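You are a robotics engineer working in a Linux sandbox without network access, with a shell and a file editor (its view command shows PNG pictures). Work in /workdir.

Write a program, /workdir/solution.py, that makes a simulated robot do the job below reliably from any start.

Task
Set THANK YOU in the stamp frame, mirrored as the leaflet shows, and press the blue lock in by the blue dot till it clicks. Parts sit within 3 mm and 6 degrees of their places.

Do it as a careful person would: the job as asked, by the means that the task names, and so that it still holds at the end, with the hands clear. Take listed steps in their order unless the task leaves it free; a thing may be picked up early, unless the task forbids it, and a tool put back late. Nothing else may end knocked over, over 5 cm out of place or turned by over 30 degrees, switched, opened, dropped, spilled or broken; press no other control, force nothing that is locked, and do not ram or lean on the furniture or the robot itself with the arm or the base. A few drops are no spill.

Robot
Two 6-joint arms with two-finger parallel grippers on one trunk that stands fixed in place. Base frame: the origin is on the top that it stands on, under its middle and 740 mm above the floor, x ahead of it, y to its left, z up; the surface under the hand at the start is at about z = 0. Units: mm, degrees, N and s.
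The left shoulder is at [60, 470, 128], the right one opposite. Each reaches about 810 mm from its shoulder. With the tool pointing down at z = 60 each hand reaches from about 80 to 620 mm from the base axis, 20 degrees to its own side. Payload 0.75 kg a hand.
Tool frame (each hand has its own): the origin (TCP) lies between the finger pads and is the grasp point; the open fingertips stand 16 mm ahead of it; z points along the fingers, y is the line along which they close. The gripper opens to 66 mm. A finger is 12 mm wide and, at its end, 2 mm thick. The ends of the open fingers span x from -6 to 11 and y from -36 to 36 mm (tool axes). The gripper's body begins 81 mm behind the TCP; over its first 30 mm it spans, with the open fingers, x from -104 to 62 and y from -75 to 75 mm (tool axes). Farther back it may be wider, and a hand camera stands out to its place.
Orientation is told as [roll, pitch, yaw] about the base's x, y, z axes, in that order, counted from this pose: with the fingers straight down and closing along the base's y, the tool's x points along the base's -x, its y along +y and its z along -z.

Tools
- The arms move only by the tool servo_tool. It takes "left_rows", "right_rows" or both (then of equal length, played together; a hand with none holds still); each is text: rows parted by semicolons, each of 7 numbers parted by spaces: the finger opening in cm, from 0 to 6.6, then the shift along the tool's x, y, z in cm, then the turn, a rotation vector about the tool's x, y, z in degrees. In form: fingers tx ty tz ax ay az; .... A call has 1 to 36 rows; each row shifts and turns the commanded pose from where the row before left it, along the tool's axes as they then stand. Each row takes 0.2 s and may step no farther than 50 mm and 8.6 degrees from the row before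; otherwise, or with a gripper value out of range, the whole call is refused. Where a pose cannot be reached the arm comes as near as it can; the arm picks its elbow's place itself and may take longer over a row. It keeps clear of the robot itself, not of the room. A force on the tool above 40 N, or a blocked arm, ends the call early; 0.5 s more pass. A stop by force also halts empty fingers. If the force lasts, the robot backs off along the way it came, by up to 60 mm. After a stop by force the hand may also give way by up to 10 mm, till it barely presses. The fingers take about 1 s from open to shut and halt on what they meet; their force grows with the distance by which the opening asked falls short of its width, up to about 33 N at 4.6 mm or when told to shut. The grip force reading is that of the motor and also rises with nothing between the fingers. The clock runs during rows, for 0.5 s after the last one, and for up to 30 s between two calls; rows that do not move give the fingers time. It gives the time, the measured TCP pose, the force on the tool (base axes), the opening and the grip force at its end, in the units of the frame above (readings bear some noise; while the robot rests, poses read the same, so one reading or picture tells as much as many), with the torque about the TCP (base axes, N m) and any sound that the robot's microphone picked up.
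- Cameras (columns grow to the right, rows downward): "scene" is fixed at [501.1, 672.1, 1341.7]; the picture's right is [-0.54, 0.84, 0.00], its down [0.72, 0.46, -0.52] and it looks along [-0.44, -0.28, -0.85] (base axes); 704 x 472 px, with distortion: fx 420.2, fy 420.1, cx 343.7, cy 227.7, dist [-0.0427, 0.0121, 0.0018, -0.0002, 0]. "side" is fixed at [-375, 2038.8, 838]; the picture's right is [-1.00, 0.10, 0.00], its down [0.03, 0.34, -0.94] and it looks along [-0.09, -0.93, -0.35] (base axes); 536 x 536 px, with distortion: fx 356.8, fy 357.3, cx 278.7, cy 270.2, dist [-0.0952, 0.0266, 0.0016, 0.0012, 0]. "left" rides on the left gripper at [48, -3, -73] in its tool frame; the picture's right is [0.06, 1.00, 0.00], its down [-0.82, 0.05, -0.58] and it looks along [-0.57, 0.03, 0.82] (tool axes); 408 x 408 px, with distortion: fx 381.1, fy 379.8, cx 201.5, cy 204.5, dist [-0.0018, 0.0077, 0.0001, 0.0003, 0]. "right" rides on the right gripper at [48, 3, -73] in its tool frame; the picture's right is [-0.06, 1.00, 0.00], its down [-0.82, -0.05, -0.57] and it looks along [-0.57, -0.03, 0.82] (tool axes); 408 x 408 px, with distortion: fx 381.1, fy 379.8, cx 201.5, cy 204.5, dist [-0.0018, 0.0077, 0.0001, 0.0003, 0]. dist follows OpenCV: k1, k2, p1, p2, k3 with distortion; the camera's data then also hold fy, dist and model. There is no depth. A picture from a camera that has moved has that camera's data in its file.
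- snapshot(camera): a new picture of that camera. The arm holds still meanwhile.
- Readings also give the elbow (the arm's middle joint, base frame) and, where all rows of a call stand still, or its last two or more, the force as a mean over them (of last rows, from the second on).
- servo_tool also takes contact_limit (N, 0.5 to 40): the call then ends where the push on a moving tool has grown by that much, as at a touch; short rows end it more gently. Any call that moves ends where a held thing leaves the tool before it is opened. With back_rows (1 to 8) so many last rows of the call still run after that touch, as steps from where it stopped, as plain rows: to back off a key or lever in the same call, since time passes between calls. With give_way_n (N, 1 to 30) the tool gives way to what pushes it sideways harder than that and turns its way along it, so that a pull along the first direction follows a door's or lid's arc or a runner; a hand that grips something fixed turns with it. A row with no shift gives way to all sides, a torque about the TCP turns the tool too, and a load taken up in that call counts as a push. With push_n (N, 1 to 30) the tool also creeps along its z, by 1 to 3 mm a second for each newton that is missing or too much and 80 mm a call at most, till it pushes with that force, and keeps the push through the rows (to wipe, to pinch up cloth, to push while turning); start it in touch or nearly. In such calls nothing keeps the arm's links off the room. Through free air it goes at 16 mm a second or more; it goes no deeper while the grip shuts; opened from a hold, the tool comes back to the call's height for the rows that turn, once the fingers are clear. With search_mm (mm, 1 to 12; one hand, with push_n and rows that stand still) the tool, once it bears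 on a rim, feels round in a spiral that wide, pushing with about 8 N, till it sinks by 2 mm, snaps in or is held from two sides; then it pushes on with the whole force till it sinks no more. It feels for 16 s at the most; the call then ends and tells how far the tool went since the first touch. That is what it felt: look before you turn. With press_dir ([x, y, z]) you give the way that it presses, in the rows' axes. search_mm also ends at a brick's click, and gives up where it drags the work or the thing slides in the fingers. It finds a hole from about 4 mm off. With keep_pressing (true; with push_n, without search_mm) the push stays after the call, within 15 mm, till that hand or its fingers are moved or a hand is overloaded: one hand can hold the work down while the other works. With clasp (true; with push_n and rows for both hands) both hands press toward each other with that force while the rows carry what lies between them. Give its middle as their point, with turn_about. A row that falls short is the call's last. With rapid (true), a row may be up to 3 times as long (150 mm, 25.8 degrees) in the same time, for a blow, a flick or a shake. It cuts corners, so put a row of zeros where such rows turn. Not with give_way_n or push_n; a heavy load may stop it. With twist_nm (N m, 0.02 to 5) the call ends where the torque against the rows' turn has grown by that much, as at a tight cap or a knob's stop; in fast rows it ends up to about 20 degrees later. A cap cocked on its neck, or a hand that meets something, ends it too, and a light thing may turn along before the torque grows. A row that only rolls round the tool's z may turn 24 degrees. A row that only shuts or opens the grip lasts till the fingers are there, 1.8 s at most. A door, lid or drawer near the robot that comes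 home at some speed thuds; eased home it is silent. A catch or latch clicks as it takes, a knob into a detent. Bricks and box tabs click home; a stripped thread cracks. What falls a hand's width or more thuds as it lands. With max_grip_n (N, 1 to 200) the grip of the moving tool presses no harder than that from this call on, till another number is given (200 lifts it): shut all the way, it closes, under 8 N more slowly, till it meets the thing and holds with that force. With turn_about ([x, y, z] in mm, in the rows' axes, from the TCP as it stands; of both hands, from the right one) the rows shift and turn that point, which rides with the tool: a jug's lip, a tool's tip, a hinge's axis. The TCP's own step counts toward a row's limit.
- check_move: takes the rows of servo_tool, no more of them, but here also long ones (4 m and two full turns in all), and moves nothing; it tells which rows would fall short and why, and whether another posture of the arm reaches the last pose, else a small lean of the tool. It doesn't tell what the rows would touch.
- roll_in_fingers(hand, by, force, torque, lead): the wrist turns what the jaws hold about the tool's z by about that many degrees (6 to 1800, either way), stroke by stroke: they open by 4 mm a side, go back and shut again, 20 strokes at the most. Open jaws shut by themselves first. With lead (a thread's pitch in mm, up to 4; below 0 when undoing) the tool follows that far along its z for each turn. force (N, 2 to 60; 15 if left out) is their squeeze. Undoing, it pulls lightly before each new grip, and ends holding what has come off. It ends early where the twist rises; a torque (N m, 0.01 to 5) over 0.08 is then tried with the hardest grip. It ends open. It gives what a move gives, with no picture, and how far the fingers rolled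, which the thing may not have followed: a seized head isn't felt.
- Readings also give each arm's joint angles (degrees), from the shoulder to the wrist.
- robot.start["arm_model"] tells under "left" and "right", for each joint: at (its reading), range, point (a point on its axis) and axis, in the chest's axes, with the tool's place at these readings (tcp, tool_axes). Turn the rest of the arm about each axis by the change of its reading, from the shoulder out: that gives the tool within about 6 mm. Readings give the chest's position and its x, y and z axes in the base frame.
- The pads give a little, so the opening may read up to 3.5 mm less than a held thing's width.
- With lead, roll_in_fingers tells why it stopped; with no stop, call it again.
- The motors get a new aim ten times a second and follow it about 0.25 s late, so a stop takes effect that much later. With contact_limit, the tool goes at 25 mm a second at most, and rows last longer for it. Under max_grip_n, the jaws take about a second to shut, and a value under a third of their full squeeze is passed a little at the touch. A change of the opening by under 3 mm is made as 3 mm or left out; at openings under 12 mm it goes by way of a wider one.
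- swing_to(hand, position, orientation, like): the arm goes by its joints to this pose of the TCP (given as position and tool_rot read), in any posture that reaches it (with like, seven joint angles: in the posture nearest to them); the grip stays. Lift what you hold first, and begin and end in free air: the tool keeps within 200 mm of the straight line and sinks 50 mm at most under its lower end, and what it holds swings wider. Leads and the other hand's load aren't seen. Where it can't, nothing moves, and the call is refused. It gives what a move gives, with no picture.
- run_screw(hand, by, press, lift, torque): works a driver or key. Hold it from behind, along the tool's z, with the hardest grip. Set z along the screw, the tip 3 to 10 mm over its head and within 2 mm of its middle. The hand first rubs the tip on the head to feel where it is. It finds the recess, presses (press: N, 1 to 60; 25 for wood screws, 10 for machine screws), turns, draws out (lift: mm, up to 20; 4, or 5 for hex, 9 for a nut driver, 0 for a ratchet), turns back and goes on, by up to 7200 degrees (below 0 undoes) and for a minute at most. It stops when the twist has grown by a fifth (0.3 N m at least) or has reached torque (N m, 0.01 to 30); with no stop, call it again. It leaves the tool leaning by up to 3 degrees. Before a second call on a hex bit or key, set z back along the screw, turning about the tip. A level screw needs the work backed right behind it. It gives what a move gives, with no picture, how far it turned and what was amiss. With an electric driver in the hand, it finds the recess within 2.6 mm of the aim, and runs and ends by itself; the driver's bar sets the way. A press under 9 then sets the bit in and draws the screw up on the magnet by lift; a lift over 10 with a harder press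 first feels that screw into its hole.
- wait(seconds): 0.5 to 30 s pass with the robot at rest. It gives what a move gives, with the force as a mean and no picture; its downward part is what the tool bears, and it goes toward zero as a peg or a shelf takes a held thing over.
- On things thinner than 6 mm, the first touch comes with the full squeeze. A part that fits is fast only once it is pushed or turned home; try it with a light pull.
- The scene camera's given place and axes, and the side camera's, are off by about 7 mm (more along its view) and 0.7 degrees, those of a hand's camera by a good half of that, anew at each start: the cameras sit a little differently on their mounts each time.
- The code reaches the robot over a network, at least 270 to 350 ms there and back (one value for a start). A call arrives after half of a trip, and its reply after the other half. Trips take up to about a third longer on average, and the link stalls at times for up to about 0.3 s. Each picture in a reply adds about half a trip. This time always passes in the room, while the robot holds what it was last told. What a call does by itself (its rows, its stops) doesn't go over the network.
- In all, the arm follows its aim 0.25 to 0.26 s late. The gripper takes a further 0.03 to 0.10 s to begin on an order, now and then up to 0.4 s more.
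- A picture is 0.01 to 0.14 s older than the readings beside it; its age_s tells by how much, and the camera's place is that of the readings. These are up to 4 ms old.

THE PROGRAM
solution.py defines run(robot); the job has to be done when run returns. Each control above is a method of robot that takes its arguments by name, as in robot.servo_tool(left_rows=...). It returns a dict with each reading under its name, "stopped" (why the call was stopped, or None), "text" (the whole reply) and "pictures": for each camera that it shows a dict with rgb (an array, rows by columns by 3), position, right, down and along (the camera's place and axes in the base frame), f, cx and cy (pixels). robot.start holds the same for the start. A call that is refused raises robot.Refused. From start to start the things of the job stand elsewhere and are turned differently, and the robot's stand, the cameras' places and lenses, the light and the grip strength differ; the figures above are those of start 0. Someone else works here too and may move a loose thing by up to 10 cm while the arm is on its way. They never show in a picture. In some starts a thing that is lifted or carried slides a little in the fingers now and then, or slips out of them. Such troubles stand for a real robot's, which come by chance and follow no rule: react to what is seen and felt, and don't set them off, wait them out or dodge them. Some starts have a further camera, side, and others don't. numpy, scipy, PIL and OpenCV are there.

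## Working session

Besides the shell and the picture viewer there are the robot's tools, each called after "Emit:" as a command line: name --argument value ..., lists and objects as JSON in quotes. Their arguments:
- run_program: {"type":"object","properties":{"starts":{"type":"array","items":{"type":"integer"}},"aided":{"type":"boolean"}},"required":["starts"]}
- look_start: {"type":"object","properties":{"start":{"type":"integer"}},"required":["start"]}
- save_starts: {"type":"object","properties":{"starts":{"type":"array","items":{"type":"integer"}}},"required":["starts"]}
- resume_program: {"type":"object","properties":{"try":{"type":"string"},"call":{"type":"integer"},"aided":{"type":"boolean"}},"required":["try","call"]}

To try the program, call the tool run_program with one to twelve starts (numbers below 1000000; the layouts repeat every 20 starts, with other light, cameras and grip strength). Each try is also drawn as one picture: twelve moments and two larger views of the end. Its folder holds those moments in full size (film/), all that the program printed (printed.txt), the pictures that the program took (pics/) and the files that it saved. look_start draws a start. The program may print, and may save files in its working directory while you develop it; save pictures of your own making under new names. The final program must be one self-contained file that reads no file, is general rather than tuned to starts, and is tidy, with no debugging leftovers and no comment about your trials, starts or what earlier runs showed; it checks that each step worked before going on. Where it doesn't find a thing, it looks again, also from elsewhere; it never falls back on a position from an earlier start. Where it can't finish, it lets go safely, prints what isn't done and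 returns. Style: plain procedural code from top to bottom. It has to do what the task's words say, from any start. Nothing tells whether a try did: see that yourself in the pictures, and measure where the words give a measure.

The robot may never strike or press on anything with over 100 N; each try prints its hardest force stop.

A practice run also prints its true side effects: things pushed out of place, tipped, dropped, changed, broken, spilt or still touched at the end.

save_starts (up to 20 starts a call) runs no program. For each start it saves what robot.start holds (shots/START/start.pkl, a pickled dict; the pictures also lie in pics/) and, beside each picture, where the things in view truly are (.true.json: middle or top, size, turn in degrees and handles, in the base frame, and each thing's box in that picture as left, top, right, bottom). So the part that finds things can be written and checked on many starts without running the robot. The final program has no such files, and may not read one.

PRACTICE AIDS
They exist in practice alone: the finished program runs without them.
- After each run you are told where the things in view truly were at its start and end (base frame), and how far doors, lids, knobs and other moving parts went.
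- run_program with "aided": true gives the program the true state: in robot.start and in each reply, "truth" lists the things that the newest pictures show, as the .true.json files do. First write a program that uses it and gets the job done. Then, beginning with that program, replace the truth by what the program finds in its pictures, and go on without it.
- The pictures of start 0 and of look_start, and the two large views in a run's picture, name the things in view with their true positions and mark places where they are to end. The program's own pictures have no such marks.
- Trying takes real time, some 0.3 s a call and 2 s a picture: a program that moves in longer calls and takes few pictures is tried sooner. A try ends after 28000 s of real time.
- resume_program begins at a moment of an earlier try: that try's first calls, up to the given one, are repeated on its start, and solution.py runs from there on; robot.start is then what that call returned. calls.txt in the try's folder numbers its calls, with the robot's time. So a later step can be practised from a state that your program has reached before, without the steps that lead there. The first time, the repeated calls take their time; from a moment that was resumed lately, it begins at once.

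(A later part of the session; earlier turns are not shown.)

```bash
cd /workdir && wc -l p*.py dev*.py && cat p1.py p2.py
```

```text
   240 p1.py
   257 p2.py
   249 p3.py
   185 p4.py
   406 p5.py
   190 p6.py
   223 p7.py
   130 p9.py
   112 dev.py
    44 devhooks.py
    44 devtail.py
  2080 total
"""Sets THANK YOU in the stamp frame and presses the blue lock in.

The hand cameras do all the seeing. The arms are calibrated on the frame and its
board, the parts are found by fitting their edges, and each part is then stood
up or handed over as needed, lowered into the channel and slid up to the last.

Lengths are in mm and angles in radians. Poses are 4 x 4 matrices, singly or in
stacks. A part's x runs along the line of type, its y is the letter's up and its
z points out of the printing face. The frame's axes are those of a set letter.
"""
import functools
import itertools
from types import SimpleNamespace

import cv2
import numpy as np
from scipy.optimize import least_squares
from scipy.spatial.transform import Rotation

DEG = np.pi / 180
X, Y, Z = np.eye(3)
CORNERS = np.array(list(itertools.product([-0.5, 0.5], repeat=3)))
INNARDS = np.array(list(itertools.product([-0.4, -0.2, 0, 0.2, 0.4], repeat=3)))

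# The parts, in the order in which they are set, starting away from the blue dot.
LINE = ['T', 'H', 'A', 'N', 'K', 'spacer', 'Y', 'O', 'U', 'lock']
LETTER_WIDTHS = dict(T=18, H=20, A=24, N=22, K=19, Y=23, O=25, U=21, E=17, L=16, W=30)
SIZES = {name: np.array([width, 28.0, 33.0]) for name, width in LETTER_WIDTHS.items()}
SIZES.update(spacer=np.array([12.0, 28.0, 28.0]), lock=np.array([16.0, 28.0, 29.0]),
             unread=np.array([22.0, 28.0, 33.0]))
ARC = np.column_stack([np.cos(np.linspace(0, 2 * np.pi, 33)), np.sin(np.linspace(0, 2 * np.pi, 33))])
# The strokes of the mirrored letters, in a square from -1 to 1.
STROKES = dict(
    A=[[(-1, -1), (0, 1), (1, -1)], [(-0.67, -0.35), (0.67, -0.35)]],
    E=[[(-1, 1), (1, 1), (1, -1), (-1, -1)], [(1, 0), (-0.65, 0)]],
    H=[[(-1, 1), (-1, -1)], [(1, 1), (1, -1)], [(-1, 0), (1, 0)]],
    K=[[(1, 1), (1, -1)], [(-1, 1), (1, -0.2)], [(0.35, 0.19), (-1, -1)]],
    L=[[(1, 1), (1, -1), (-1, -1)]],
    N=[[(-1, 1), (-1, -1), (1, 1), (1, -1)]],
    O=[ARC],
    T=[[(-1, 1), (1, 1)], [(0, 1), (0, -1)]],
    U=[[(-1, 1), *(ARC[16:] * [1, 0.7] - [0, 0.3]), (1, 1)]],
    W=[[(-1, 1), (-0.5, -1), (0, 0.6), (0.5, -1), (1, 1)]],
    Y=[[(-1, 1), (0, 0), (1, 1)], [(0, 0), (0, -1)]])
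INK_HEIGHT, INK_RELIEF = 18.6, 1.9
BEVEL = 0.25
BOARD_SIZE = np.array([540.0, 280.0, 12.0])
FRAME_SIZE = np.array([230.0, 52.0, 26.0])
LEAFLET_SIZE = np.array([590.0, 100.0, 300.0])
LEAFLET_LEAN = 33 * DEG
CHANNEL_SIZE = np.array([201.2, 28.5, 14.5])
DOT_X = -108.9
BOARD_TOP = BOARD_SIZE[2]
FRAME_TOP = BOARD_TOP + FRAME_SIZE[2]
CHANNEL_FLOOR = FRAME_TOP - CHANNEL_SIZE[2]
PARTS_TOP = 58.0
ENTRY_GAP = 7.0
ENTRY_HEIGHT = CHANNEL_SIZE[2] + 4

# The arms.
SIDE = dict(left=1, right=-1)
UPPER_ARM, FOREARM, WRIST_TO_TCP = np.hypot(300, 60), 300.0, 200.0
ELBOW_KINK = np.arctan2(60, 300)
TOOL_DOWN = np.diag([-1.0, 1.0, -1.0, 1.0])
WIDE_OPEN = 66.0
FINGER_ROOM = 6.5
PAD_GIVE = 0.9
FINGERTIP = np.array([3.3, 0.0, 16.0])
# Cross-sections of a finger: the tool's z, its span in x, and its span in y beyond half the opening.
FINGER_SECTIONS = [(16, (-1.6, 8.3), (0, 2.1)), (-30, (-17.5, 18), (4.2, 20.4)), (-60, (-30, 27), (6, 27))]
# The gripper's rail, motor, camera and wrist, as opposite corners in the tool's axes.
HAND_BOXES = [((-32, -78, -104), (26, 78, -76)), ((-104, -24, -135), (-30, 24, -84)),
              ((36, -16, -100), (64, 16, -64)), ((-36, -32, -230), (36, 32, -104))]
PARKED = np.array([0, -15, 105, 0, 90, 0]) * DEG


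# ---------------------------------------------------------------- geometry

def make_pose(rotation=np.eye(3), position=(0, 0, 0)):
    rotation, position = np.asarray(rotation, float), np.asarray(position, float)
    pose = np.zeros(np.broadcast_shapes(rotation.shape[:-2], position.shape[:-1]) + (4, 4))
    pose[..., :3, :3], pose[..., :3, 3], pose[..., 3, 3] = rotation, position, 1
    return pose


def shift(vector):
    return make_pose(position=vector)


def turn(axis, angle=1.0):
    """The pose that turns about an axis, or by a rotation vector."""
    vector = np.asarray(axis) * np.asarray(angle)[..., None]
    matrices = Rotation.from_rotvec(vector.reshape(-1, 3)).as_matrix()
    return make_pose(matrices.reshape(vector.shape + (3,)))


def invert(pose):
    back = np.swapaxes(pose[..., :3, :3], -1, -2)
    return make_pose(back, -(back @ pose[..., :3, 3:])[..., 0])


def carry(pose, points):
    """Points given in a pose's axes, in the axes that the pose is given in."""
    return points @ np.swapaxes(pose[..., :3, :3], -1, -2) + pose[..., None, :3, 3]


def nudge(pose, step):
    """A pose shifted and turned on the spot by six numbers in the base's axes."""
    rotation = turn(step[..., 3:6])[..., :3, :3] @ pose[..., :3, :3]
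    return make_pose(rotation, pose[..., :3, 3] + step[..., :3])


def difference(pose, origin):
    """The step that nudges origin to pose."""
    rotation = pose[..., :3, :3] @ np.swapaxes(origin[..., :3, :3], -1, -2)
    vector = Rotation.from_matrix(rotation.reshape(-1, 3, 3)).as_rotvec()
    return np.concatenate([pose[..., :3, 3] - origin[..., :3, 3],
                           vector.reshape(rotation.shape[:-1])], -1)


def length(vector):
    return np.linalg.norm(vector, axis=-1)


def unit(vector):
    return vector / (length(vector)[..., None] + 1e-12)


def ramp(value, low, high):
    """0 at low, 1 at high."""
    return np.clip((value - low) / (high - low), 0, 1)


def grid(*axes):
    return np.array(list(itertools.product(*axes)), float)


def box_distance(points, pose, size):
    """How far points lie outside a box; negative inside."""
    beyond = np.abs((points - pose[:3, 3]) @ pose[:3, :3]) - size / 2
    return length(np.maximum(beyond, 0)) + np.minimum(beyond.max(-1), 0)


def box_turns():
    """The turns that leave the spacer or the lock looking the same."""
    halves = [turn(Z, 0), turn(Z, np.pi), turn(X, np.pi), turn(Y, np.pi)]
    return np.array(halves + [half @ turn(X, np.pi / 2) for half in halves])


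def nearest_turn(pose, turns, other):
    """Of the poses that the turns give, the one most like another."""
    return (pose @ turns)[length(difference(pose @ turns, other)[:, 3:]).argmin()]


def slot(name):
    """A part's place in the frame's axes, with the line tight against the channel's far end."""
    before = sum(SIZES[other][0] for other in LINE[:LINE.index(name)])
    width, _, height = SIZES[name]
    return shift([CHANNEL_SIZE[0] / 2 - before - width / 2, 0, FRAME_SIZE[2] / 2 - CHANNEL_SIZE[2] + height / 2])


# ---------------------------------------------------------------- kinematics

def shoulder(hand):
    return np.array([60.0, 470.0 * SIDE[hand], 128.0])


def forward(hand, joints):
    swing, lift, elbow, twist, bend, roll = np.moveaxis(joints, -1, 0)
    upper = turn(Z, swing) @ turn(Y, lift + ELBOW_KINK)
    fore = turn(Z, swing) @ turn(Y, lift + elbow)
    tool = fore @ turn(Z, twist) @ turn(Y, bend) @ turn(Z, roll)
    tool[..., :3, 3] = (shoulder(hand) + UPPER_ARM * upper[..., :3, 2]
                        + FOREARM * fore[..., :3, 2] + WRIST_TO_TCP * tool[..., :3, 2])
    return tool


def inverse(hand, tool):
    """Joint angles with the elbow up; the arm is stretched where the pose is too far."""
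    wrist = tool[..., :3, 3] - WRIST_TO_TCP * tool[..., :3, 2] - shoulder(hand)
    cosine = (length(wrist) ** 2 - UPPER_ARM ** 2 - FOREARM ** 2) / (2 * UPPER_ARM * FOREARM)
    fold = np.arccos(np.clip(cosine, -1, 1))
    swing = np.arctan2(wrist[..., 1], wrist[..., 0])
    lift = (np.arctan2(length(wrist[..., :2]), wrist[..., 2])
            - np.arctan2(FOREARM * np.sin(fold), UPPER_ARM + FOREARM * np.cos(fold)))
    rest = turn(Y, -lift - fold) @ turn(Z, -swing) @ tool
    return np.stack([swing, lift - ELBOW_KINK, fold + ELBOW_KINK,
                     np.arctan2(rest[..., 1, 2], rest[..., 0, 2]),
                     np.arccos(np.clip(rest[..., 2, 2], -1, 1)),
                     np.arctan2(rest[..., 2, 1], -rest[..., 2, 0])], -1)


def gravity_loads(joints):
    """How gravity loads the shoulder, the elbow and the two joints after it, each on a scale of about 1."""
    _, lift, elbow, twist, bend, _ = np.moveaxis(joints, -1, 0)
    upper, fore = np.sin(lift + ELBOW_KINK), np.sin(lift + elbow)
    tool = np.cos(lift + elbow) * np.cos(twist) * np.sin(bend) + fore * np.cos(bend)
    return np.stack([0.6 * upper + 0.36 * fore + 0.1 * tool - 0.8, 0.9 * fore + 0.25 * tool - 0.8,
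                     np.sin(twist) * np.sin(bend), tool], -1)


def joint_errors(joints, calibration):
    """How far the joints truly stand from their readings: offsets, and sag under gravity."""
    errors = np.broadcast_to(calibration[:6], joints.shape).copy()
    errors[..., 1:5] += gravity_loads(joints) * calibration[6:10]
    return errors


def friction_band(joints):
    """Reading minus command lies in a band: its middle and half width. A joint turns only at the band's edge."""
    loads = gravity_loads(joints)
    middle = np.array([0, 1.44, 0.48, 0.07, -0.06, 0]) + loads[..., :1] * [0, 1.6, 0, 0, 0, 0] + loads[..., 3:] * [0, 0, 0, 0, 0.3, 0]
    half = np.array([0.17, 1.2, 0.48, 0.22, 0.19, 0.21]) + loads[..., :1] * [0, 0.7, 0, 0, 0, 0]
    return middle * DEG, half * DEG


def true_pose(arm, joints):
    return forward(arm.hand, joints + joint_errors(joints, arm.calibration))


def joints_for(arm, tool):
    joints = inverse(arm.hand, tool)
    return joints - joint_errors(joints - joint_errors(joints, arm.calibration), arm.calibration)


def nominal_mount(hand):
    side = SIDE[hand]
    return shift([47.8, -3 * side, -73.7]) @ turn(Z, (90 - 3.45 * side) * DEG) @ turn(X, -35.1 * DEG)


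def camera_mount(arm):
    return nudge(nominal_mount(arm.hand), arm.calibration[10:])


def strain(joints):
    """A cost that grows toward the limits of the joints and is infinite beyond them."""
    low = np.array([-120, -45, 22, -95, 15, -169]) * DEG
    high = np.array([120, 80, 140, 95, 119, 169]) * DEG
    margin = np.minimum(joints - low, high - joints) / (np.array([10, 10, 25, 50, 12, 15]) * DEG)
    return np.where((margin > 0).all(-1), (np.clip(1 - margin, 0, 1) ** 2).sum(-1), np.inf)


# ---------------------------------------------------------------- clearance

def box_surface(low, high, spacing):
    low, high = np.array(low, float), np.array(high, float)
    points = grid(*[np.linspace(a, b, int((b - a) / spacing) + 2) for a, b in zip(low, high)])
    return points[((points == low) | (points == high)).any(1)]


def box_corners(boxes):
    return np.vstack([grid(*zip(low, high)) for low, high in boxes])


def finger_points(opening):
    points = []
    for side in (-1, 1):
        tip, middle, root = finger_corners(opening, side).reshape(3, 4, 3)
        rings = [tip + (middle - tip) * part for part in (0, 0.13, 0.27, 0.45, 0.7, 1)] + [(middle + root) / 2, root]
        points += rings + [(ring[:2].mean(0), ring[2:].mean(0)) for ring in rings[2:]]
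    return np.vstack(points)


@functools.cache
def finger_outline():
    """The fingertips as seen along the line on which they close."""
    tip, middle, _ = finger_corners(0, 1).reshape(3, 4, 3)[:, :2] * [1, 0, 1]
    return np.linspace(tip, middle, 31).reshape(-1, 3)


@functools.cache
def body_points():
    points = np.vstack([box_surface(low, high, 26) for low, high in HAND_BOXES[:3]])
    return np.vstack([points[points[:, 2] > -120], box_surface(*HAND_BOXES[3], 70)])


def slab(top):
    return shift([300, 0, top - 100]), np.array([3000, 3000, 200])


def leaflet_box(world):
    return world.leaflet @ shift(LEAFLET_SIZE * [0, 0.5, 0.5]), LEAFLET_SIZE


def frame_boxes(world):
    """The frame's four walls, its floor and its stops."""
    solids = [([0, side * 20.1, 0], [230, 11.8, 26]) for side in (-1, 1)] + [([side * 107.8, 0, 0], [14.4, 52, 26]) for side in (-1, 1)]
    solids += [([0, 0, -7.25], [230, 52, 11.5]), ([0, 0, -9], [252, 30, 8]), ([0, 0, -9], [30, 74, 8])]
    return [(world.frame @ shift(middle), np.array(size)) for middle, size in solids]


def line_boxes(world):
    return [(world.frame @ slot(name), SIZES[name]) for name in LINE[:world.count]]


def part_boxes(world, skip=None):
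    return [(thing.pose, thing.size) for thing in world.things if thing is not skip] + line_boxes(world)


def obstacles(world, skip=None):
    """The boxes that a hand keeps clear of, as poses and sizes. At first it stays high and near."""
    trunk = (shift([-20, 0, 500]), np.array([140, 140, 1000]))
    if world.leaflet is None:
        return [trunk, slab(90), (shift([1060, 0, 0]), np.array([1000, 2000, 1000]))]
    return [trunk, slab(0), leaflet_box(world), (world.board, BOARD_SIZE)] + frame_boxes(world) + part_boxes(world, skip)


def clearance(tools, points, boxes):
    """The least distance, up to 30 mm, from points that ride on each tool pose to the boxes."""
    middle = (points.min(0) + points.max(0)) / 2
    radius = length(points - middle).max()
    middles = carry(tools, middle[None])[:, 0]
    gaps = np.full(len(tools), 30.0)
    for pose, size in boxes:
        near = box_distance(middles, pose, size) < radius + 30
        if near.any():
            local = carry((invert(pose) @ tools[near]).astype(np.float32), points.astype(np.float32))
            beyond = np.abs(local) - (size / 2).astype(np.float32)
            gaps[near] = np.minimum(gaps[near], beyond.max(-1).min(-1))
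    return gaps


def hand_points(arm):
    """The gripper with whatever it holds."""
    points = [finger_points(arm.width), body_points()]
    if arm.held is not None:
        points.append(carry(arm.grip, CORNERS * arm.held.size))
    return np.vstack(points)


# ---------------------------------------------------------------- moving

def listen(world, reply):
    sounds = [line for line in reply['text'].splitlines() if line.startswith('heard')]
    world.clicked |= any('snap' in sound or 'click' in sound for sound in sounds)
    return reply


def closing_axis(grip):
    return np.abs(grip[1, :3]).argmax()


def holding(arm):
    return arm.held is not None and arm.width > arm.held.size[closing_axis(arm.grip)] - 5


def note_reply(world, reply):
    world.reply = listen(world, reply)
    for arm in world.arms:
        rotation = Rotation.from_euler('xyz', reply[arm.hand + '_tool_rot'], degrees=True).as_matrix()
        arm.reading = make_pose(rotation, reply[arm.hand + '_position']) @ TOOL_DOWN
        arm.joints = inverse(arm.hand, arm.reading)
        if holding(arm):
            world.last_seen[arm.held.name] = arm.reading @ arm.grip
        arm.width = float(np.clip(reply[arm.hand + '_gripper_width'], 0, WIDE_OPEN))


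def whereabouts(arm):
    """The tool's true pose. The skew is how its last picture's pose differed from its reading."""
    return true_pose(arm, inverse(arm.hand, nudge(arm.reading, arm.skew)))


def effort(hand, path):
    """How many rows each step of a path through joint space needs."""
    poses = forward(hand, path)
    steps = difference(poses[1:], poses[:-1])
    return np.maximum(length(steps[:, :3]) / 47, length(steps[:, 3:]) / (8.2 * DEG)) + 1e-6


def play(world, arm, commands, **options):
    """Runs through commanded joint angles, a row or more each. False if the robot ended the move early."""
    path = np.vstack([arm.command, commands])
    counts = np.ceil(effort(arm.hand, path)).astype(int)
    pieces = [np.linspace(start, end, count + 1)[1:] for start, end, count in zip(path, commands, counts)]
    poses = forward(arm.hand, np.vstack([arm.command, *pieces]))
    steps = difference(invert(poses[:-1]) @ poses[1:], np.eye(4)) / [10, 10, 10, DEG, DEG, DEG]
    rows = [' '.join(f'{value:.4f}' for value in [arm.opening / 10, *step]) for step in steps]
    for first in range(0, len(rows), 36):
        note_reply(world, world.robot.servo_tool(**{arm.hand + '_rows': ';'.join(rows[first:first + 36])}, **options))
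        if world.reply['stopped'] or 'out of reach' in world.reply['text']:
            arm.command, arm.in_step = arm.joints, False
            return False
    arm.command = commands[-1]
    return True


def drive(world, arm, path):
    """Takes the readings along a path. Each joint is led across its friction band a row before it has to turn,
    and one that is stuck beyond the band keeps some of that further lead for its first few degrees."""
    path = np.vstack([arm.joints, path])
    middle, half = friction_band(path)
    lead = arm.command - arm.joints + middle[0]
    senses = [np.clip(lead / half[0], -1, 1)]
    stuck = np.clip(lead - senses[0] * half[0], -0.5 * DEG, 0.5 * DEG)
    for step in np.diff(path, axis=0):
        senses.append(np.clip(senses[-1] + step / (0.05 * DEG), -1, 1))
    senses = np.array(senses[1:] + senses[-1:])
    further = stuck * (stuck * senses > 0) * np.exp(-np.abs(path - path[0]) / (2 * DEG))
    return play(world, arm, path - middle + senses * half + further)


def set_fingers(world, arm, opening):
    arm.opening = opening
    play(world, arm, arm.command[None])


def swing(world, arm, joints):
    """Goes to joint angles by an absolute command, so that the rows which follow start from a known pose."""
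    tool = forward(arm.hand, joints)
    angles = Rotation.from_matrix((tool @ TOOL_DOWN)[:3, :3]).as_euler('xyz', degrees=True)
    try:
        note_reply(world, world.robot.swing_to(hand=arm.hand, position=tool[:3, 3].tolist(), orientation=angles.tolist(),
                                               like=list(world.reply[arm.hand + '_joint angles'])))
    except world.robot.Refused:
        return
    arm.in_step = not world.reply['stopped']
    arm.command = joints if arm.in_step else arm.joints


def route(world, arm, goal):
    """A path through joint space to the goal, arched as high as it takes to stay clear of everything."""
    parts = np.linspace(0, 1, 61)[:, None]
    boxes, points, best = obstacles(world, arm.held) + [slab(PARTS_TOP)], hand_points(arm), None
    for lift, elbow in [(0, 0), (-5, 0), (-12, 6), (-22, 16), (-35, 35)]:
        arch = np.sqrt(np.abs(np.sin(np.pi * parts))) * np.array([0, lift, elbow, 0, 0, 0]) * DEG
        path = arm.joints + parts * (goal - arm.joints) + arch
        gaps = clearance(true_pose(arm, path), points, boxes)
        if best is None or gaps.min() > best[0]:
            best = gaps.min(), path
        if gaps.min() >= min(gaps[0], gaps[-1], 24) - 2:
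            break
    progress = np.r_[0, np.cumsum(1.08 * effort(arm.hand, best[1]))]
    pace = np.r_[0.5, np.ones(int(progress[-1])), 0.5, 0.15]
    marks = np.cumsum(pace) / pace.sum() * progress[-1]
    return np.column_stack([np.interp(marks, progress, angles) for angles in best[1].T])


def move_joints(world, arm, joints):
    """A move through free air, which begins by parking the other arm."""
    other = world.arms[arm is world.arms[0]]
    if np.abs(joints - PARKED).max() > 1e-6 and np.abs(other.joints - PARKED).max() > 8 * DEG:
        move_joints(world, other, PARKED)
    arm.skew = np.zeros(6)
    for _ in range(3):
        if not arm.in_step:
            swing(world, arm, arm.joints - [0, 3 * DEG, 0, 0, 0, 0])
        if drive(world, arm, route(world, arm, joints)) and np.abs(arm.joints - joints).max() < 2.3 * DEG:
            return
        arm.in_step = False


def travel(world, arm, tool):
    move_joints(world, arm, joints_for(arm, tool))


def glide(world, arm, tool, pace=8.0):
    """A straight move at a pace in mm a row."""
    here = whereabouts(arm)
    way = difference(tool, here)
    count = int(max(length(way[:3]) / pace, length(way[3:]) / (4 * DEG))) + 1
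    parts = np.cumsum(np.r_[np.ones(count), 0.3]) / (count + 0.3)
    readings = forward(arm.hand, joints_for(arm, nudge(here, way * parts[:, None])))
    return drive(world, arm, inverse(arm.hand, nudge(readings, -arm.skew)))


def tip_miss(arm, tool):
    """How the fingertips are shifted and turned from where a tool pose would put them, in the tool's axes."""
    return difference(invert(tool @ shift(FINGERTIP)) @ whereabouts(arm) @ shift(FINGERTIP), np.eye(4))


def place_tool(world, arm, tool, tolerances):
    """Glides to a pose and corrects what friction leaves over, until the fingertips are within
    tolerance along each of the tool's axes. False if something is in the way."""
    for _ in range(4):
        if not glide(world, arm, tool):
            return False
        miss = tip_miss(arm, tool)
        if length(miss[:3]) > 8:
            return False
        if (np.abs(miss) < [*tolerances, *[1.5 * DEG] * 3]).all():
            break
    return True


def rise(world, arm, direction=Z):
    """Draws the hand straight out until it and its load are above all the parts."""
    here = whereabouts(arm)
    way = (PARTS_TOP + 12 - carry(here, hand_points(arm))[:, 2].min()) / direction[2]
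    return way < 8 or glide(world, arm, shift(direction * way) @ here, pace=12)


def look(world, arm):
    shot = listen(world, world.robot.snapshot(camera=arm.hand))['pictures'][arm.hand]
    view = make_view(arm, shot, arm.width)
    arm.skew = difference(forward(arm.hand, view.joints), arm.reading)
    read_colours(view)
    return view
```

```bash
cd /workdir && cat p3.py p4.py
```

```text
# ---------------------------------------------------------------- pictures

def make_view(arm, shot, opening):
    """A picture with its joint angles, its colour channels and blurred copies for edge finding."""
    camera = make_pose(np.array([shot['right'], shot['down'], shot['along']]).T, shot['position'])
    rgb = shot['rgb'].astype(np.float32)
    red, green, blue = np.moveaxis(rgb, -1, 0)
    opponent = np.dstack([rgb.mean(2), 1.2 * (red - blue), 3 * (green - (red + blue) / 2)])
    logs = np.log(cv2.GaussianBlur(rgb, (0, 0), 1.0) + 6)
    tints = np.dstack([logs.mean(2), logs[..., 0] - logs[..., 2],
                       logs[..., 1] - (logs[..., 0] + logs[..., 2]) / 2])
    view = SimpleNamespace(arm=arm, opening=opening, shape=rgb.shape[:2], tints=tints,
                           glare=ramp(cv2.GaussianBlur(red, (0, 0), 1.0), 212, 232),
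                           joints=inverse(arm.hand, camera @ invert(nominal_mount(arm.hand))),
                           focal=np.array([shot['f'], shot.get('fy', shot['f'])]),
                           centre=np.array([shot['cx'], shot['cy']]),
                           sharp=cv2.GaussianBlur(opponent, (0, 0), 0.9),
                           soft=cv2.GaussianBlur(opponent, (0, 0), 1.8))
    aim_view(view)
    return view


def aim_view(view):
    """Places the view's camera by the arm's calibration and masks the fingers."""
    view.tool = true_pose(view.arm, view.joints)
    view.camera = view.tool @ camera_mount(view.arm)
    fingers = [carry(view.tool, finger_corners(view.opening, side)) for side in (-1, 1)]
    view.free = ~cover(view, fingers, 4)


def read_colours(view):
    """Maps of the materials, from the tints as they differ from the board's grey."""
    light, warmth, green = np.moveaxis(view.tints - view.arm.grey, -1, 0)
    plain = view.free & (warmth < 0.15) & (warmth > -0.5)
    view.light = light - np.median(light[plain if plain.sum() > 2000 else view.free])
    warmest = np.clip(cv2.dilate(warmth * view.free, np.ones((15, 15), np.uint8)), 0.22, 0.65)
    view.warm = ramp(warmth / np.minimum(warmest, 0.45), 0.3, 0.65) * ramp(green - 0.28 * warmest, 0.03, 0)
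    view.vivid = ramp(warmth, 0.2, 0.32)
    view.yellow = (warmth > 0.25) & (green > 0.3 * warmth) & (view.light > -0.8)
    view.wood = view.warm * ramp(green, 0.01, 0.05)
    view.pink = view.warm * ramp(view.light, -0.55, -0.3) * ramp(warmth, 0.65, 0.52)
    view.blue = ramp(warmth, -0.5, -0.8)
    view.white = ramp(np.abs(warmth), 0.3, 0.18)
    view.grey = ramp(warmth, -0.24, -0.12) * ramp(warmth, 0.35, 0.2)


def seen_from(view, pose):
    """The same view in the axes of a pose."""
    return SimpleNamespace(**{**vars(view), 'camera': invert(pose) @ view.camera})


def project(view, points):
    local = (points - view.camera[:3, 3]) @ view.camera[:3, :3]
    return local[..., :2] / np.maximum(local[..., 2:], 1) * view.focal + view.centre


def backproject(view, pixels, height):
    rays = np.concatenate([(pixels - view.centre) / view.focal, np.ones_like(pixels[..., :1])], -1)
    rays = rays @ view.camera[:3, :3].T
    return view.camera[:3, 3] + rays * (height - view.camera[2, 3]) / np.minimum(rays[..., 2:], -0.05)


def disc(radius):
    return cv2.getStructuringElement(cv2.MORPH_ELLIPSE, (2 * round(radius) + 1,) * 2)


def cover(view, solids, margin):
    """The pixels that convex solids, given by their corners, cover. They are cut off just before the lens."""
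    mask = np.zeros(view.shape, np.uint8)
    for corners in solids:
        ahead = (corners - view.camera[:3, 3]) @ view.camera[:3, 2:3] - 12
        front = ahead[:, 0] > 0
        if front.any():
            parts = ahead[front, None] / (ahead[front, None] - ahead[~front])
            cuts = corners[front, None] + parts * (corners[~front] - corners[front, None])
            pixels = project(view, np.vstack([corners[front], cuts.reshape(-1, 3)]))
            cv2.fillConvexPoly(mask, cv2.convexHull(np.round(pixels.clip(-30000, 30000)).astype(np.int32)), 1)
    return cv2.dilate(mask, disc(margin)) > 0


def depth_map(view, boxes):
    """How far the view reaches in each pixel before it meets a box or a finger."""
    depth = np.where(view.free, 5000, 0).astype(np.float32)
    for pose, size in boxes:
        rows, columns = np.nonzero(cover(view, [carry(pose, CORNERS * size)], 0))
        eye = invert(pose) @ view.camera
        rays = np.column_stack([(np.column_stack([columns, rows]) - view.centre) / view.focal, np.ones(len(rows))])
        rays = rays @ eye[:3, :3].T + 1e-9
        entry = ((-np.sign(rays) * size / 2 - eye[:3, 3]) / rays).max(1)
        depth[rows, columns] = np.minimum(depth[rows, columns], entry)
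    return cv2.erode(depth, np.ones((3, 3), np.uint8))


def in_sight(view, depth, points):
    reach = sample(depth, project(view, points), cv2.BORDER_CONSTANT, cv2.INTER_NEAREST)
    distance = (points - view.camera[:3, 3]) @ view.camera[:3, 2]
    return (distance > 10) & (distance < reach + 5)


def sample(image, pixels, border=cv2.BORDER_REPLICATE, method=cv2.INTER_LINEAR):
    rows = pixels.reshape(len(pixels), -1, 2).astype(np.float32)
    values = cv2.remap(image.astype(np.float32, copy=False), rows, None, method, borderMode=border)
    return values.reshape(pixels.shape[:-1] + image.shape[2:])


def inside(mask, pixels):
    return sample(mask, pixels, cv2.BORDER_CONSTANT) > 0.5


# ---------------------------------------------------------------- edge models

def edge_line(start, end, spacing, faces, outward, contrast=0):
    """Samples along an edge. Each holds its point, its stretch of the edge, the normals of the two faces that
    meet there, the way out of the material, 1 where the material is the darker side, and its relief."""
    start, end = np.asarray(start, float), np.asarray(end, float)
    count = max(1, round(length(end - start) / spacing))
    step = (end - start) / count
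    return [[start + (k + 0.5) * step, step, *faces, outward, [contrast, 0, 0]] for k in range(count)]


def box_edges(size, spacing, bevel=0.0):
    edges = []
    for axis, first, second in itertools.product(range(3), (-1, 1), (-1, 1)):
        along, one, other = np.roll(np.eye(3), -axis, 0) * [[1], [first], [second]]
        middle, half = (one + other) * (size / 2 - bevel), along * (size / 2 - 1)
        edges += edge_line(middle - half, middle + half, spacing, (one, other), one + other)
    return edges


def loop_edges(points, height, spacing):
    """The edges of a flat marking whose outline runs anticlockwise."""
    points = np.column_stack([points, np.full(len(points), height)])
    return [edge for start, end in zip(points, np.roll(points, -1, 0))
            for edge in edge_line(start, end, spacing, (Z, Z), np.cross(end - start, Z))]


def frame_edges():
    angles = np.linspace(0, 2 * np.pi, 10, endpoint=False)
    dot = np.column_stack([DOT_X + 3.7 * np.cos(angles), 3.7 * np.sin(angles)])
    mouth = np.array([[1, 1], [-1, 1], [-1, -1], [1, -1]]) * [102.1, 15.6]
    top = FRAME_SIZE[2] / 2
    return np.array(box_edges(FRAME_SIZE, 5) + loop_edges(dot, top, 5) + loop_edges(mouth, top, 7))


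@functools.cache
def ink_picture(letter):
    """A letter's face at 8 pixels a mm, with y growing along the rows."""
    picture = np.zeros((257, 257), np.uint8)
    for stroke in STROKES[letter]:
        points = np.array(stroke) * [LETTER_WIDTHS[letter] / 2 - 4.1, 9.55] * 8 + 128
        cv2.polylines(picture, [np.round(points).astype(np.int32)], False, 1, 25)
    return picture


@functools.cache
def part_edges(name, spacing):
    edges = box_edges(SIZES[name], spacing, BEVEL)
    if name in STROKES:
        for contour in cv2.findContours(ink_picture(name), cv2.RETR_LIST, cv2.CHAIN_APPROX_NONE)[0]:
            outline = np.column_stack([(contour[::-1, 0] - 128) / 8, np.full(len(contour), INK_HEIGHT)])
            along = unit(np.roll(outline, -4, 0) - np.roll(outline, 4, 0)) * spacing / 2
            edges += [[point, step, Z, Z, np.cross(step, Z), [1, INK_RELIEF, 0]]
                      for point, step in list(zip(outline, along))[::4 * spacing]]
    return np.array(edges)


def finger_corners(opening, side):
    """The corners of a finger's cross-sections in the tool's axes, from the tip back."""
    corners = [[x, y + opening / 2, z] for z, xs, ys in FINGER_SECTIONS for y in ys for x in xs]
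    return np.array(corners) * [1, side, 1]


def finger_edges(opening):
    edges = []
    for side in (-1, 1):
        corners = finger_corners(opening, side)
        for start, end, part, outward in [(0, 1, 1, -side * Y), (0, 4, 0.6, -side * Y), (3, 7, 0.4, X)]:
            end = corners[start] + part * (corners[end] - corners[start])
            edges += edge_line(corners[start], end, 1.2, (-Z, -Z), outward, 1)
    return np.array(edges)


# ---------------------------------------------------------------- edge fitting

def match_edges(view, edges, poses, stretch, reach, depth, material):
    """Looks across each edge sample of each pose for the picture's edge, about reach pixels away.
    Gives its offset, how sure it is, the sample's weight and how the offset follows the pose."""
    point, along, one, other, outward, contrast = np.moveaxis(edges, 1, 0)
    axes = np.swapaxes(poses[:, :3, :3], 1, 2)
    local = point * np.column_stack([stretch, np.ones((len(poses), 2))])[:, None]
    ray = (axes @ (view.camera[:3, 3] - poses[:, :3, 3])[..., None])[:, None, :, 0] - local
    local = local - Z * (contrast[:, 1] * ((ray * outward).sum(-1) > 0))[..., None]
    distance = length(ray)
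    facing = np.stack([(ray * one).sum(-1), (ray * other).sum(-1)]) / distance
    outline = facing.min(0) < 0
    plane = np.cross(ray, along)
    plane = plane * np.sign((plane * outward).sum(-1))[..., None] @ axes
    arm = local @ axes
    points = arm + poses[:, None, :3, 3]
    pixels = project(view, points)
    across = plane @ view.camera[:3, :2]
    scale = view.focal.mean() / np.maximum((points - view.camera[:3, 3]) @ view.camera[:3, 2], 1)
    gradient = unit(plane) * (scale * length(plane) / (length(across) + 1e-9))[..., None]
    slope = np.concatenate([gradient, np.cross(arm, gradient),
                            ((gradient * axes[:, None, 0]).sum(-1) * point[:, 0])[..., None]], -1)
    weight = scale * length(plane) / distance * in_sight(view, depth, points)
    weight *= np.where(outline, facing.max(0) > 0, 0.6 * ramp(facing.min(0), 0.1, 0.3))

    pitch = max(0.8, reach / 3)
    offsets = np.arange(-8, 9) * pitch if reach > 1.3 else np.arange(-5, 6) * pitch
    line = pixels[:, :, None] + unit(across)[:, :, None] * offsets[:, None]
    colours = sample(view.soft if pitch > 1.5 else view.sharp, line)
    change = colours[:, :, 2:] - colours[:, :, :-2]
    strength = length(change) / (colours[..., 0].mean(-1, keepdims=True) + 25) / np.sqrt(pitch)
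    before, peak, after = strength[..., :-2], strength[..., 1:-1], strength[..., 2:]
    sure = peak ** 2 / (peak ** 2 + 0.08 ** 2) * (peak >= before) * (peak > after)
    sure *= (contrast[:, :1] == 0) | (change[:, :, 1:-1, 0] > 0)
    if material is not None:
        within = sample(material, line)
        sure *= np.where(outline[..., None], within[..., :-4] * ramp(within[..., 4:], 1.15, 0.75), 1)
    offset = offsets[2:-2] + pitch * np.clip((after - before) / (4 * peak - 2 * before - 2 * after + 1e-9), -0.5, 0.5)
    best = (sure * np.exp(-0.5 * (offset / reach) ** 2)).argmax(-1)[..., None]
    return np.take_along_axis(offset, best, -1)[..., 0], np.take_along_axis(sure, best, -1)[..., 0], weight, slope


def fit_edges(view, edges, starts, spread, reaches, depth, material=None, stretch=None):
    """Pulls each starting pose onto the picture's edges, within a spread of shift, turn and stretch.
    The score tells how much of the edges in view was found, and seen how many pixels that is."""
    poses = starts
    stretch = first_stretch = np.ones(len(starts)) if stretch is None else stretch
    prior = 1 / np.maximum(spread, 1e-5) ** 2 * np.ones((len(starts), 7))
    for reach in reaches:
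        offset, sure, weight, slope = match_edges(view, edges, poses, stretch, reach, depth, material)
        moved = np.column_stack([difference(poses, starts), stretch - first_stretch])
        step = np.zeros_like(moved)
        for width in (2 * reach, 0.7 * reach):
            miss = offset - (slope @ step[..., None])[..., 0]
            trust = 0.2 * weight * sure / (1 + (miss / width) ** 2) ** 2 / reach ** 2
            weighted = np.swapaxes(slope * trust[..., None], 1, 2)
            information = weighted @ slope
            step = np.linalg.solve(information + prior[:, None] * np.eye(7),
                                   weighted @ offset[..., None] - (prior * moved)[..., None])[..., 0]
        poses, stretch = nudge(poses, step), stretch + step[:, 6]
    miss = offset - (slope @ step[..., None])[..., 0]
    seen = weight.sum(1)
    score = (weight * sure * np.exp(-0.5 * (miss / reaches[-1]) ** 2)).sum(1) / (seen + 10)
    return SimpleNamespace(poses=poses, stretch=stretch, score=score, seen=seen, information=information)


# ---------------------------------------------------------------- viewpoints

def viewpoint(world, arms, target, distance, direction=Z, roll=None, leeway=20 * DEG):
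    """The arm and tool pose that best see a point from a distance and from about a direction."""
    angles = grid([0, 12, 24, 36, 48, 60], np.arange(0, 360, 30))[11:] * DEG
    tilts = turn(Z, angles[:, 1]) @ turn(Y, angles[:, 0]) @ turn(Z, -angles[:, 1])
    off = np.arccos(np.clip(tilts[:, :3, 2] @ unit(np.asarray(direction, float)), -1, 1))
    tilts, off = tilts[off < 2.5 * leeway], off[off < 2.5 * leeway]
    spins = turn(Z, np.arange(0, 360, 20) * DEG)
    cameras = (shift(target) @ tilts[:, None] @ spins @ shift(Z * distance) @ turn(X, np.pi)).reshape(-1, 4, 4)
    points = np.vstack([finger_points(WIDE_OPEN), body_points()])
    options = []
    for arm in arms:
        tools = cameras @ invert(camera_mount(arm))
        joints = joints_for(arm, tools)
        cost = strain(joints) + np.repeat((off / leeway) ** 2, len(spins))
        cost += 0.3 * np.abs(joints - arm.joints).max(1) if roll is None else 3 * np.abs(joints[:, 5] - roll)
        cost += 1.0 * (np.abs(arm.joints - PARKED).max() < 8 * DEG)
        order = np.argsort(cost)[:min(150, np.isfinite(cost).sum())]
        order = order[clearance(tools[order], points, obstacles(world) + [slab(PARTS_TOP)]) > 14]
        options += [(cost[k], arm, tools[k]) for k in order[:1]]
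    return min(options, key=lambda option: option[0])[1:] if options else None


def look_at(world, arms, target, distance, **wishes):
    """Takes a picture of a point, from farther off if need be. None if no camera can get there."""
    for farther in (1, 1.2, 1.45):
        found = viewpoint(world, arms, target, distance * farther, **wishes)
        if found:
            found[0].opening = WIDE_OPEN
            travel(world, *found)
            return look(world, found[0])
    return None


# ---------------------------------------------------------------- calibration

def landmark_poses(values):
    """The frame and the board, from their x, y and heading."""
    heights = BOARD_TOP + FRAME_SIZE[2] / 2, BOARD_TOP / 2
    return [shift([x, y, z]) @ turn(Z, heading) for (x, y, heading), z in zip(values[32:].reshape(2, 3), heights)]


def predict_sightings(world, values, sightings):
    """Where landmarks would have been measured, were the calibration's values the true ones."""
    places, predicted = landmark_poses(values), np.zeros((len(sightings), 4, 4))
    for index, arm in enumerate(world.arms):
        mine = [k for k, sighting in enumerate(sightings) if sighting.hand == arm.hand]
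        if mine:
            trial = SimpleNamespace(hand=arm.hand, calibration=values[16 * index:16 * index + 16])
            tools = true_pose(trial, np.array([sightings[k].joints for k in mine]))
            landmarks = np.array([[*places, tool][sightings[k].landmark] for k, tool in zip(mine, tools)])
            cameras = np.array([sightings[k].camera for k in mine])
            predicted[mine] = cameras @ invert(tools @ camera_mount(trial)) @ landmarks
    return predicted


def solve_calibration(world):
    """Fits both arms' joint errors and camera mounts, and the places of frame and board, to all sightings."""
    arm_spread = np.r_[np.array([1.3, 1.3, 1.3, 3, 3, 3, 1, 0.8, 0.7, 0.5]) * DEG, 3, 3, 4.5, [0.3 * DEG] * 3]
    measured = np.array([sighting.pose for sighting in world.sightings])
    roots = np.array([sighting.root for sighting in world.sightings])

    def misses(values):
        errors = (roots @ difference(predict_sightings(world, values, world.sightings), measured)[..., None])[..., 0]
        errors /= (1 + (errors ** 2).sum(1, keepdims=True) / 16) ** 0.25
        frame, board = landmark_poses(values)
        seat = difference(invert(board) @ frame, shift(-75 * Y) @ turn(Z, world.frame_turn))[[0, 1, 5]] / [5, 5, 2 * DEG]
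        return np.r_[errors.ravel(), values[:32] / np.tile(arm_spread, 2), seat]

    scale = np.r_[arm_spread, arm_spread, [10, 10, 2 * DEG] * 2]
    solution = least_squares(misses, world.values, x_scale=scale, max_nfev=15, ftol=1e-4)
    world.values = solution.x
    world.covariance = np.linalg.inv(solution.jac.T @ solution.jac + np.diag(0.01 / scale ** 2))
    world.frame, world.board = landmark_poses(world.values)
    for index, arm in enumerate(world.arms):
        arm.calibration = world.values[16 * index:16 * index + 16]


def add_sighting(world, view, landmark, fit, best):
    """Keeps a measured pose of the frame (0), the board (1) or the fingers (2), with its certainty."""
    information = fit.information[best][:6, :6]
    play_in_arm = np.diag(np.r_[[0.5] * 3, [0.1 * DEG] * 3] ** 2) * (0.2 if landmark == 2 else 1)
    values, vectors = np.linalg.eigh(np.linalg.solve(np.eye(6) + information @ play_in_arm, information))
    world.sightings.append(SimpleNamespace(hand=view.arm.hand, joints=view.joints, camera=view.camera, landmark=landmark,
                                           pose=fit.poses[best], root=np.sqrt(np.maximum(values, 0))[:, None] * vectors.T))


def sight_fingers(world, view):
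    starts = view.tool @ shift(grid([-5, 0, 5], [-5, 0, 5], [-8, -3, 3, 8]))
    spread = np.r_[6, 6, 6, [0.4 * DEG] * 3, 0]
    fit = fit_edges(view, finger_edges(view.opening), starts, spread, [10, 7, 5, 3, 2, 1, 1], np.full(view.shape, 5000.0))
    if fit.score.max() > 0.75:
        add_sighting(world, view, 2, fit, fit.score.argmax())


def sight_landmark(world, view, landmark):
    """Finds the frame or the board about where the calibration so far expects it, and improves that."""
    sighting = SimpleNamespace(hand=view.arm.hand, joints=view.joints, camera=view.camera, landmark=landmark)
    draws = world.random.multivariate_normal(world.values, 2 * world.covariance, 80, method='cholesky')
    starts = np.vstack([predict_sightings(world, values, [sighting]) for values in [world.values, *draws]])
    spread = np.r_[difference(starts, starts[0]).std(0) + np.r_[[2] * 3, [0.5 * DEG] * 3], 0]
    edges, material = (frame_edges(), view.warm) if landmark == 0 else (np.array(box_edges(BOARD_SIZE, 12)), view.grey)
    fit = fit_edges(view, edges, starts, spread, [10, 7, 5, 3, 2, 1.3, 1, 1], depth_map(view, []), material)
    best = (fit.score * np.sqrt(fit.seen)).argmax()
    if fit.score[best] < (0.4, 0.3)[landmark] or fit.seen[best] < 150:
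        return False
    add_sighting(world, view, landmark, fit, best)
    solve_calibration(world)
    aim_view(view)
    return True


def learn_grey(world, view):
    board = cover(view, [carry(world.board, CORNERS * BOARD_SIZE * [0.95, 0.9, 1])], 0) & view.free & (view.warm < 0.5)
    if board.sum() > 20000:
        view.arm.greys.append(np.median(view.tints[board], 0))
        view.arm.grey = np.median(view.arm.greys, 0)
        read_colours(view)


def detect_frame(view):
    """The fit of a long brown box with a blue dot at one end, and the best pose's index, or None."""
    brown = (view.warm > 0.5) & (view.light < -0.15) & (view.wood < 0.5) & view.free
    spots = grid(*[np.arange(6, side, 12) for side in view.shape[::-1]])
    spots = backproject(view, spots[inside(brown, spots)], FRAME_TOP) - Z * FRAME_SIZE[2] / 2
    if not len(spots):
        return None
    poses = (shift(spots)[:, None] @ turn(Z, np.arange(0, 180, 6) * DEG)).reshape(-1, 4, 4)[:30000]
    within = sample(brown, project(view, carry(poses, grid(np.linspace(-105, 105, 11), [-16, 16], [13])))).mean(1)
    around = sample(brown, project(view, carry(poses, np.vstack([grid(np.linspace(-100, 100, 5), [-45, 45], [0]),
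                                                                 grid([-132, 132], [-15, 15], [0])])))).mean(1)
    starts = poses[np.argsort(around - within)[:60]]
    starts = np.vstack([starts, starts @ turn(Z, np.pi)])
    spread = np.r_[20, 20, 15, 4 * DEG, 4 * DEG, 10 * DEG, 0]
    fit = fit_edges(view, frame_edges(), starts, spread, [10, 7, 5, 3, 2, 1.3, 1, 1], depth_map(view, []), view.warm)
    dots = sample(view.blue, project(view, carry(fit.poses, np.array([[DOT_X, 0, FRAME_SIZE[2] / 2]]))))[:, 0]
    merit = fit.score * (dots > 0.2) * (fit.seen > 350)
    return (fit, merit.argmax()) if merit.max() > 0.4 else None


def find_frame(world):
    """Searches the table from high up for the frame, and starts the calibration from it."""
    for x, y in grid([300, 400, 200], [0, 120, -120, 240, -240]):
        view = look_at(world, world.arms[:1] if y >= 0 else world.arms[1:], [x, y, 0], 340)
        if view is None:
            continue
        view.arm.grey = np.median(view.tints[view.free], 0)
        read_colours(view)
        found = detect_frame(view)
        if found:
            frame = found[0].poses[found[1]]
            heading = np.arctan2(frame[1, 0], frame[0, 0])
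            world.frame_turn = 0 if frame[0, 1] > 0 else np.pi
            board = frame @ turn(Z, world.frame_turn) @ shift(75 * Y)
            world.values = np.r_[np.zeros(32), frame[:2, 3], heading, board[:2, 3], heading + world.frame_turn]
            world.sightings = []
            add_sighting(world, view, 0, *found)
            solve_calibration(world)
            return True
    return False


def calibrate(world):
    """Each camera looks at the frame with the wrist turned many ways. False if it was mostly not seen."""
    for arm in world.arms:
        seen, side = 0, SIDE[arm.hand]
        for roll, along, lean in [(0, 0, (0, 0)), (-70, 40, (-1, 0)), (-140, 0, (0, 1)), (-30, 60, (1, 1)),
                                  (40, -20, (-1, 1)), (90, 60, (0, -1)), (150, 10, (-1, 1))]:
            target = world.frame[:3, 3] + Y * along * side
            direction = [0.55 * lean[0], 0.55 * lean[1] * side, 1]
            view = look_at(world, [arm], target, 220 if seen > 1 else 290, direction=direction, roll=roll * side * DEG)
            if view is None:
                continue
            learn_grey(world, view)
            sight_fingers(world, view)
            if sight_landmark(world, view, 0):
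                seen += 1
                if seen > 1:
                    sight_landmark(world, view, 1)
        if seen < 4:
            return False
    return True
```

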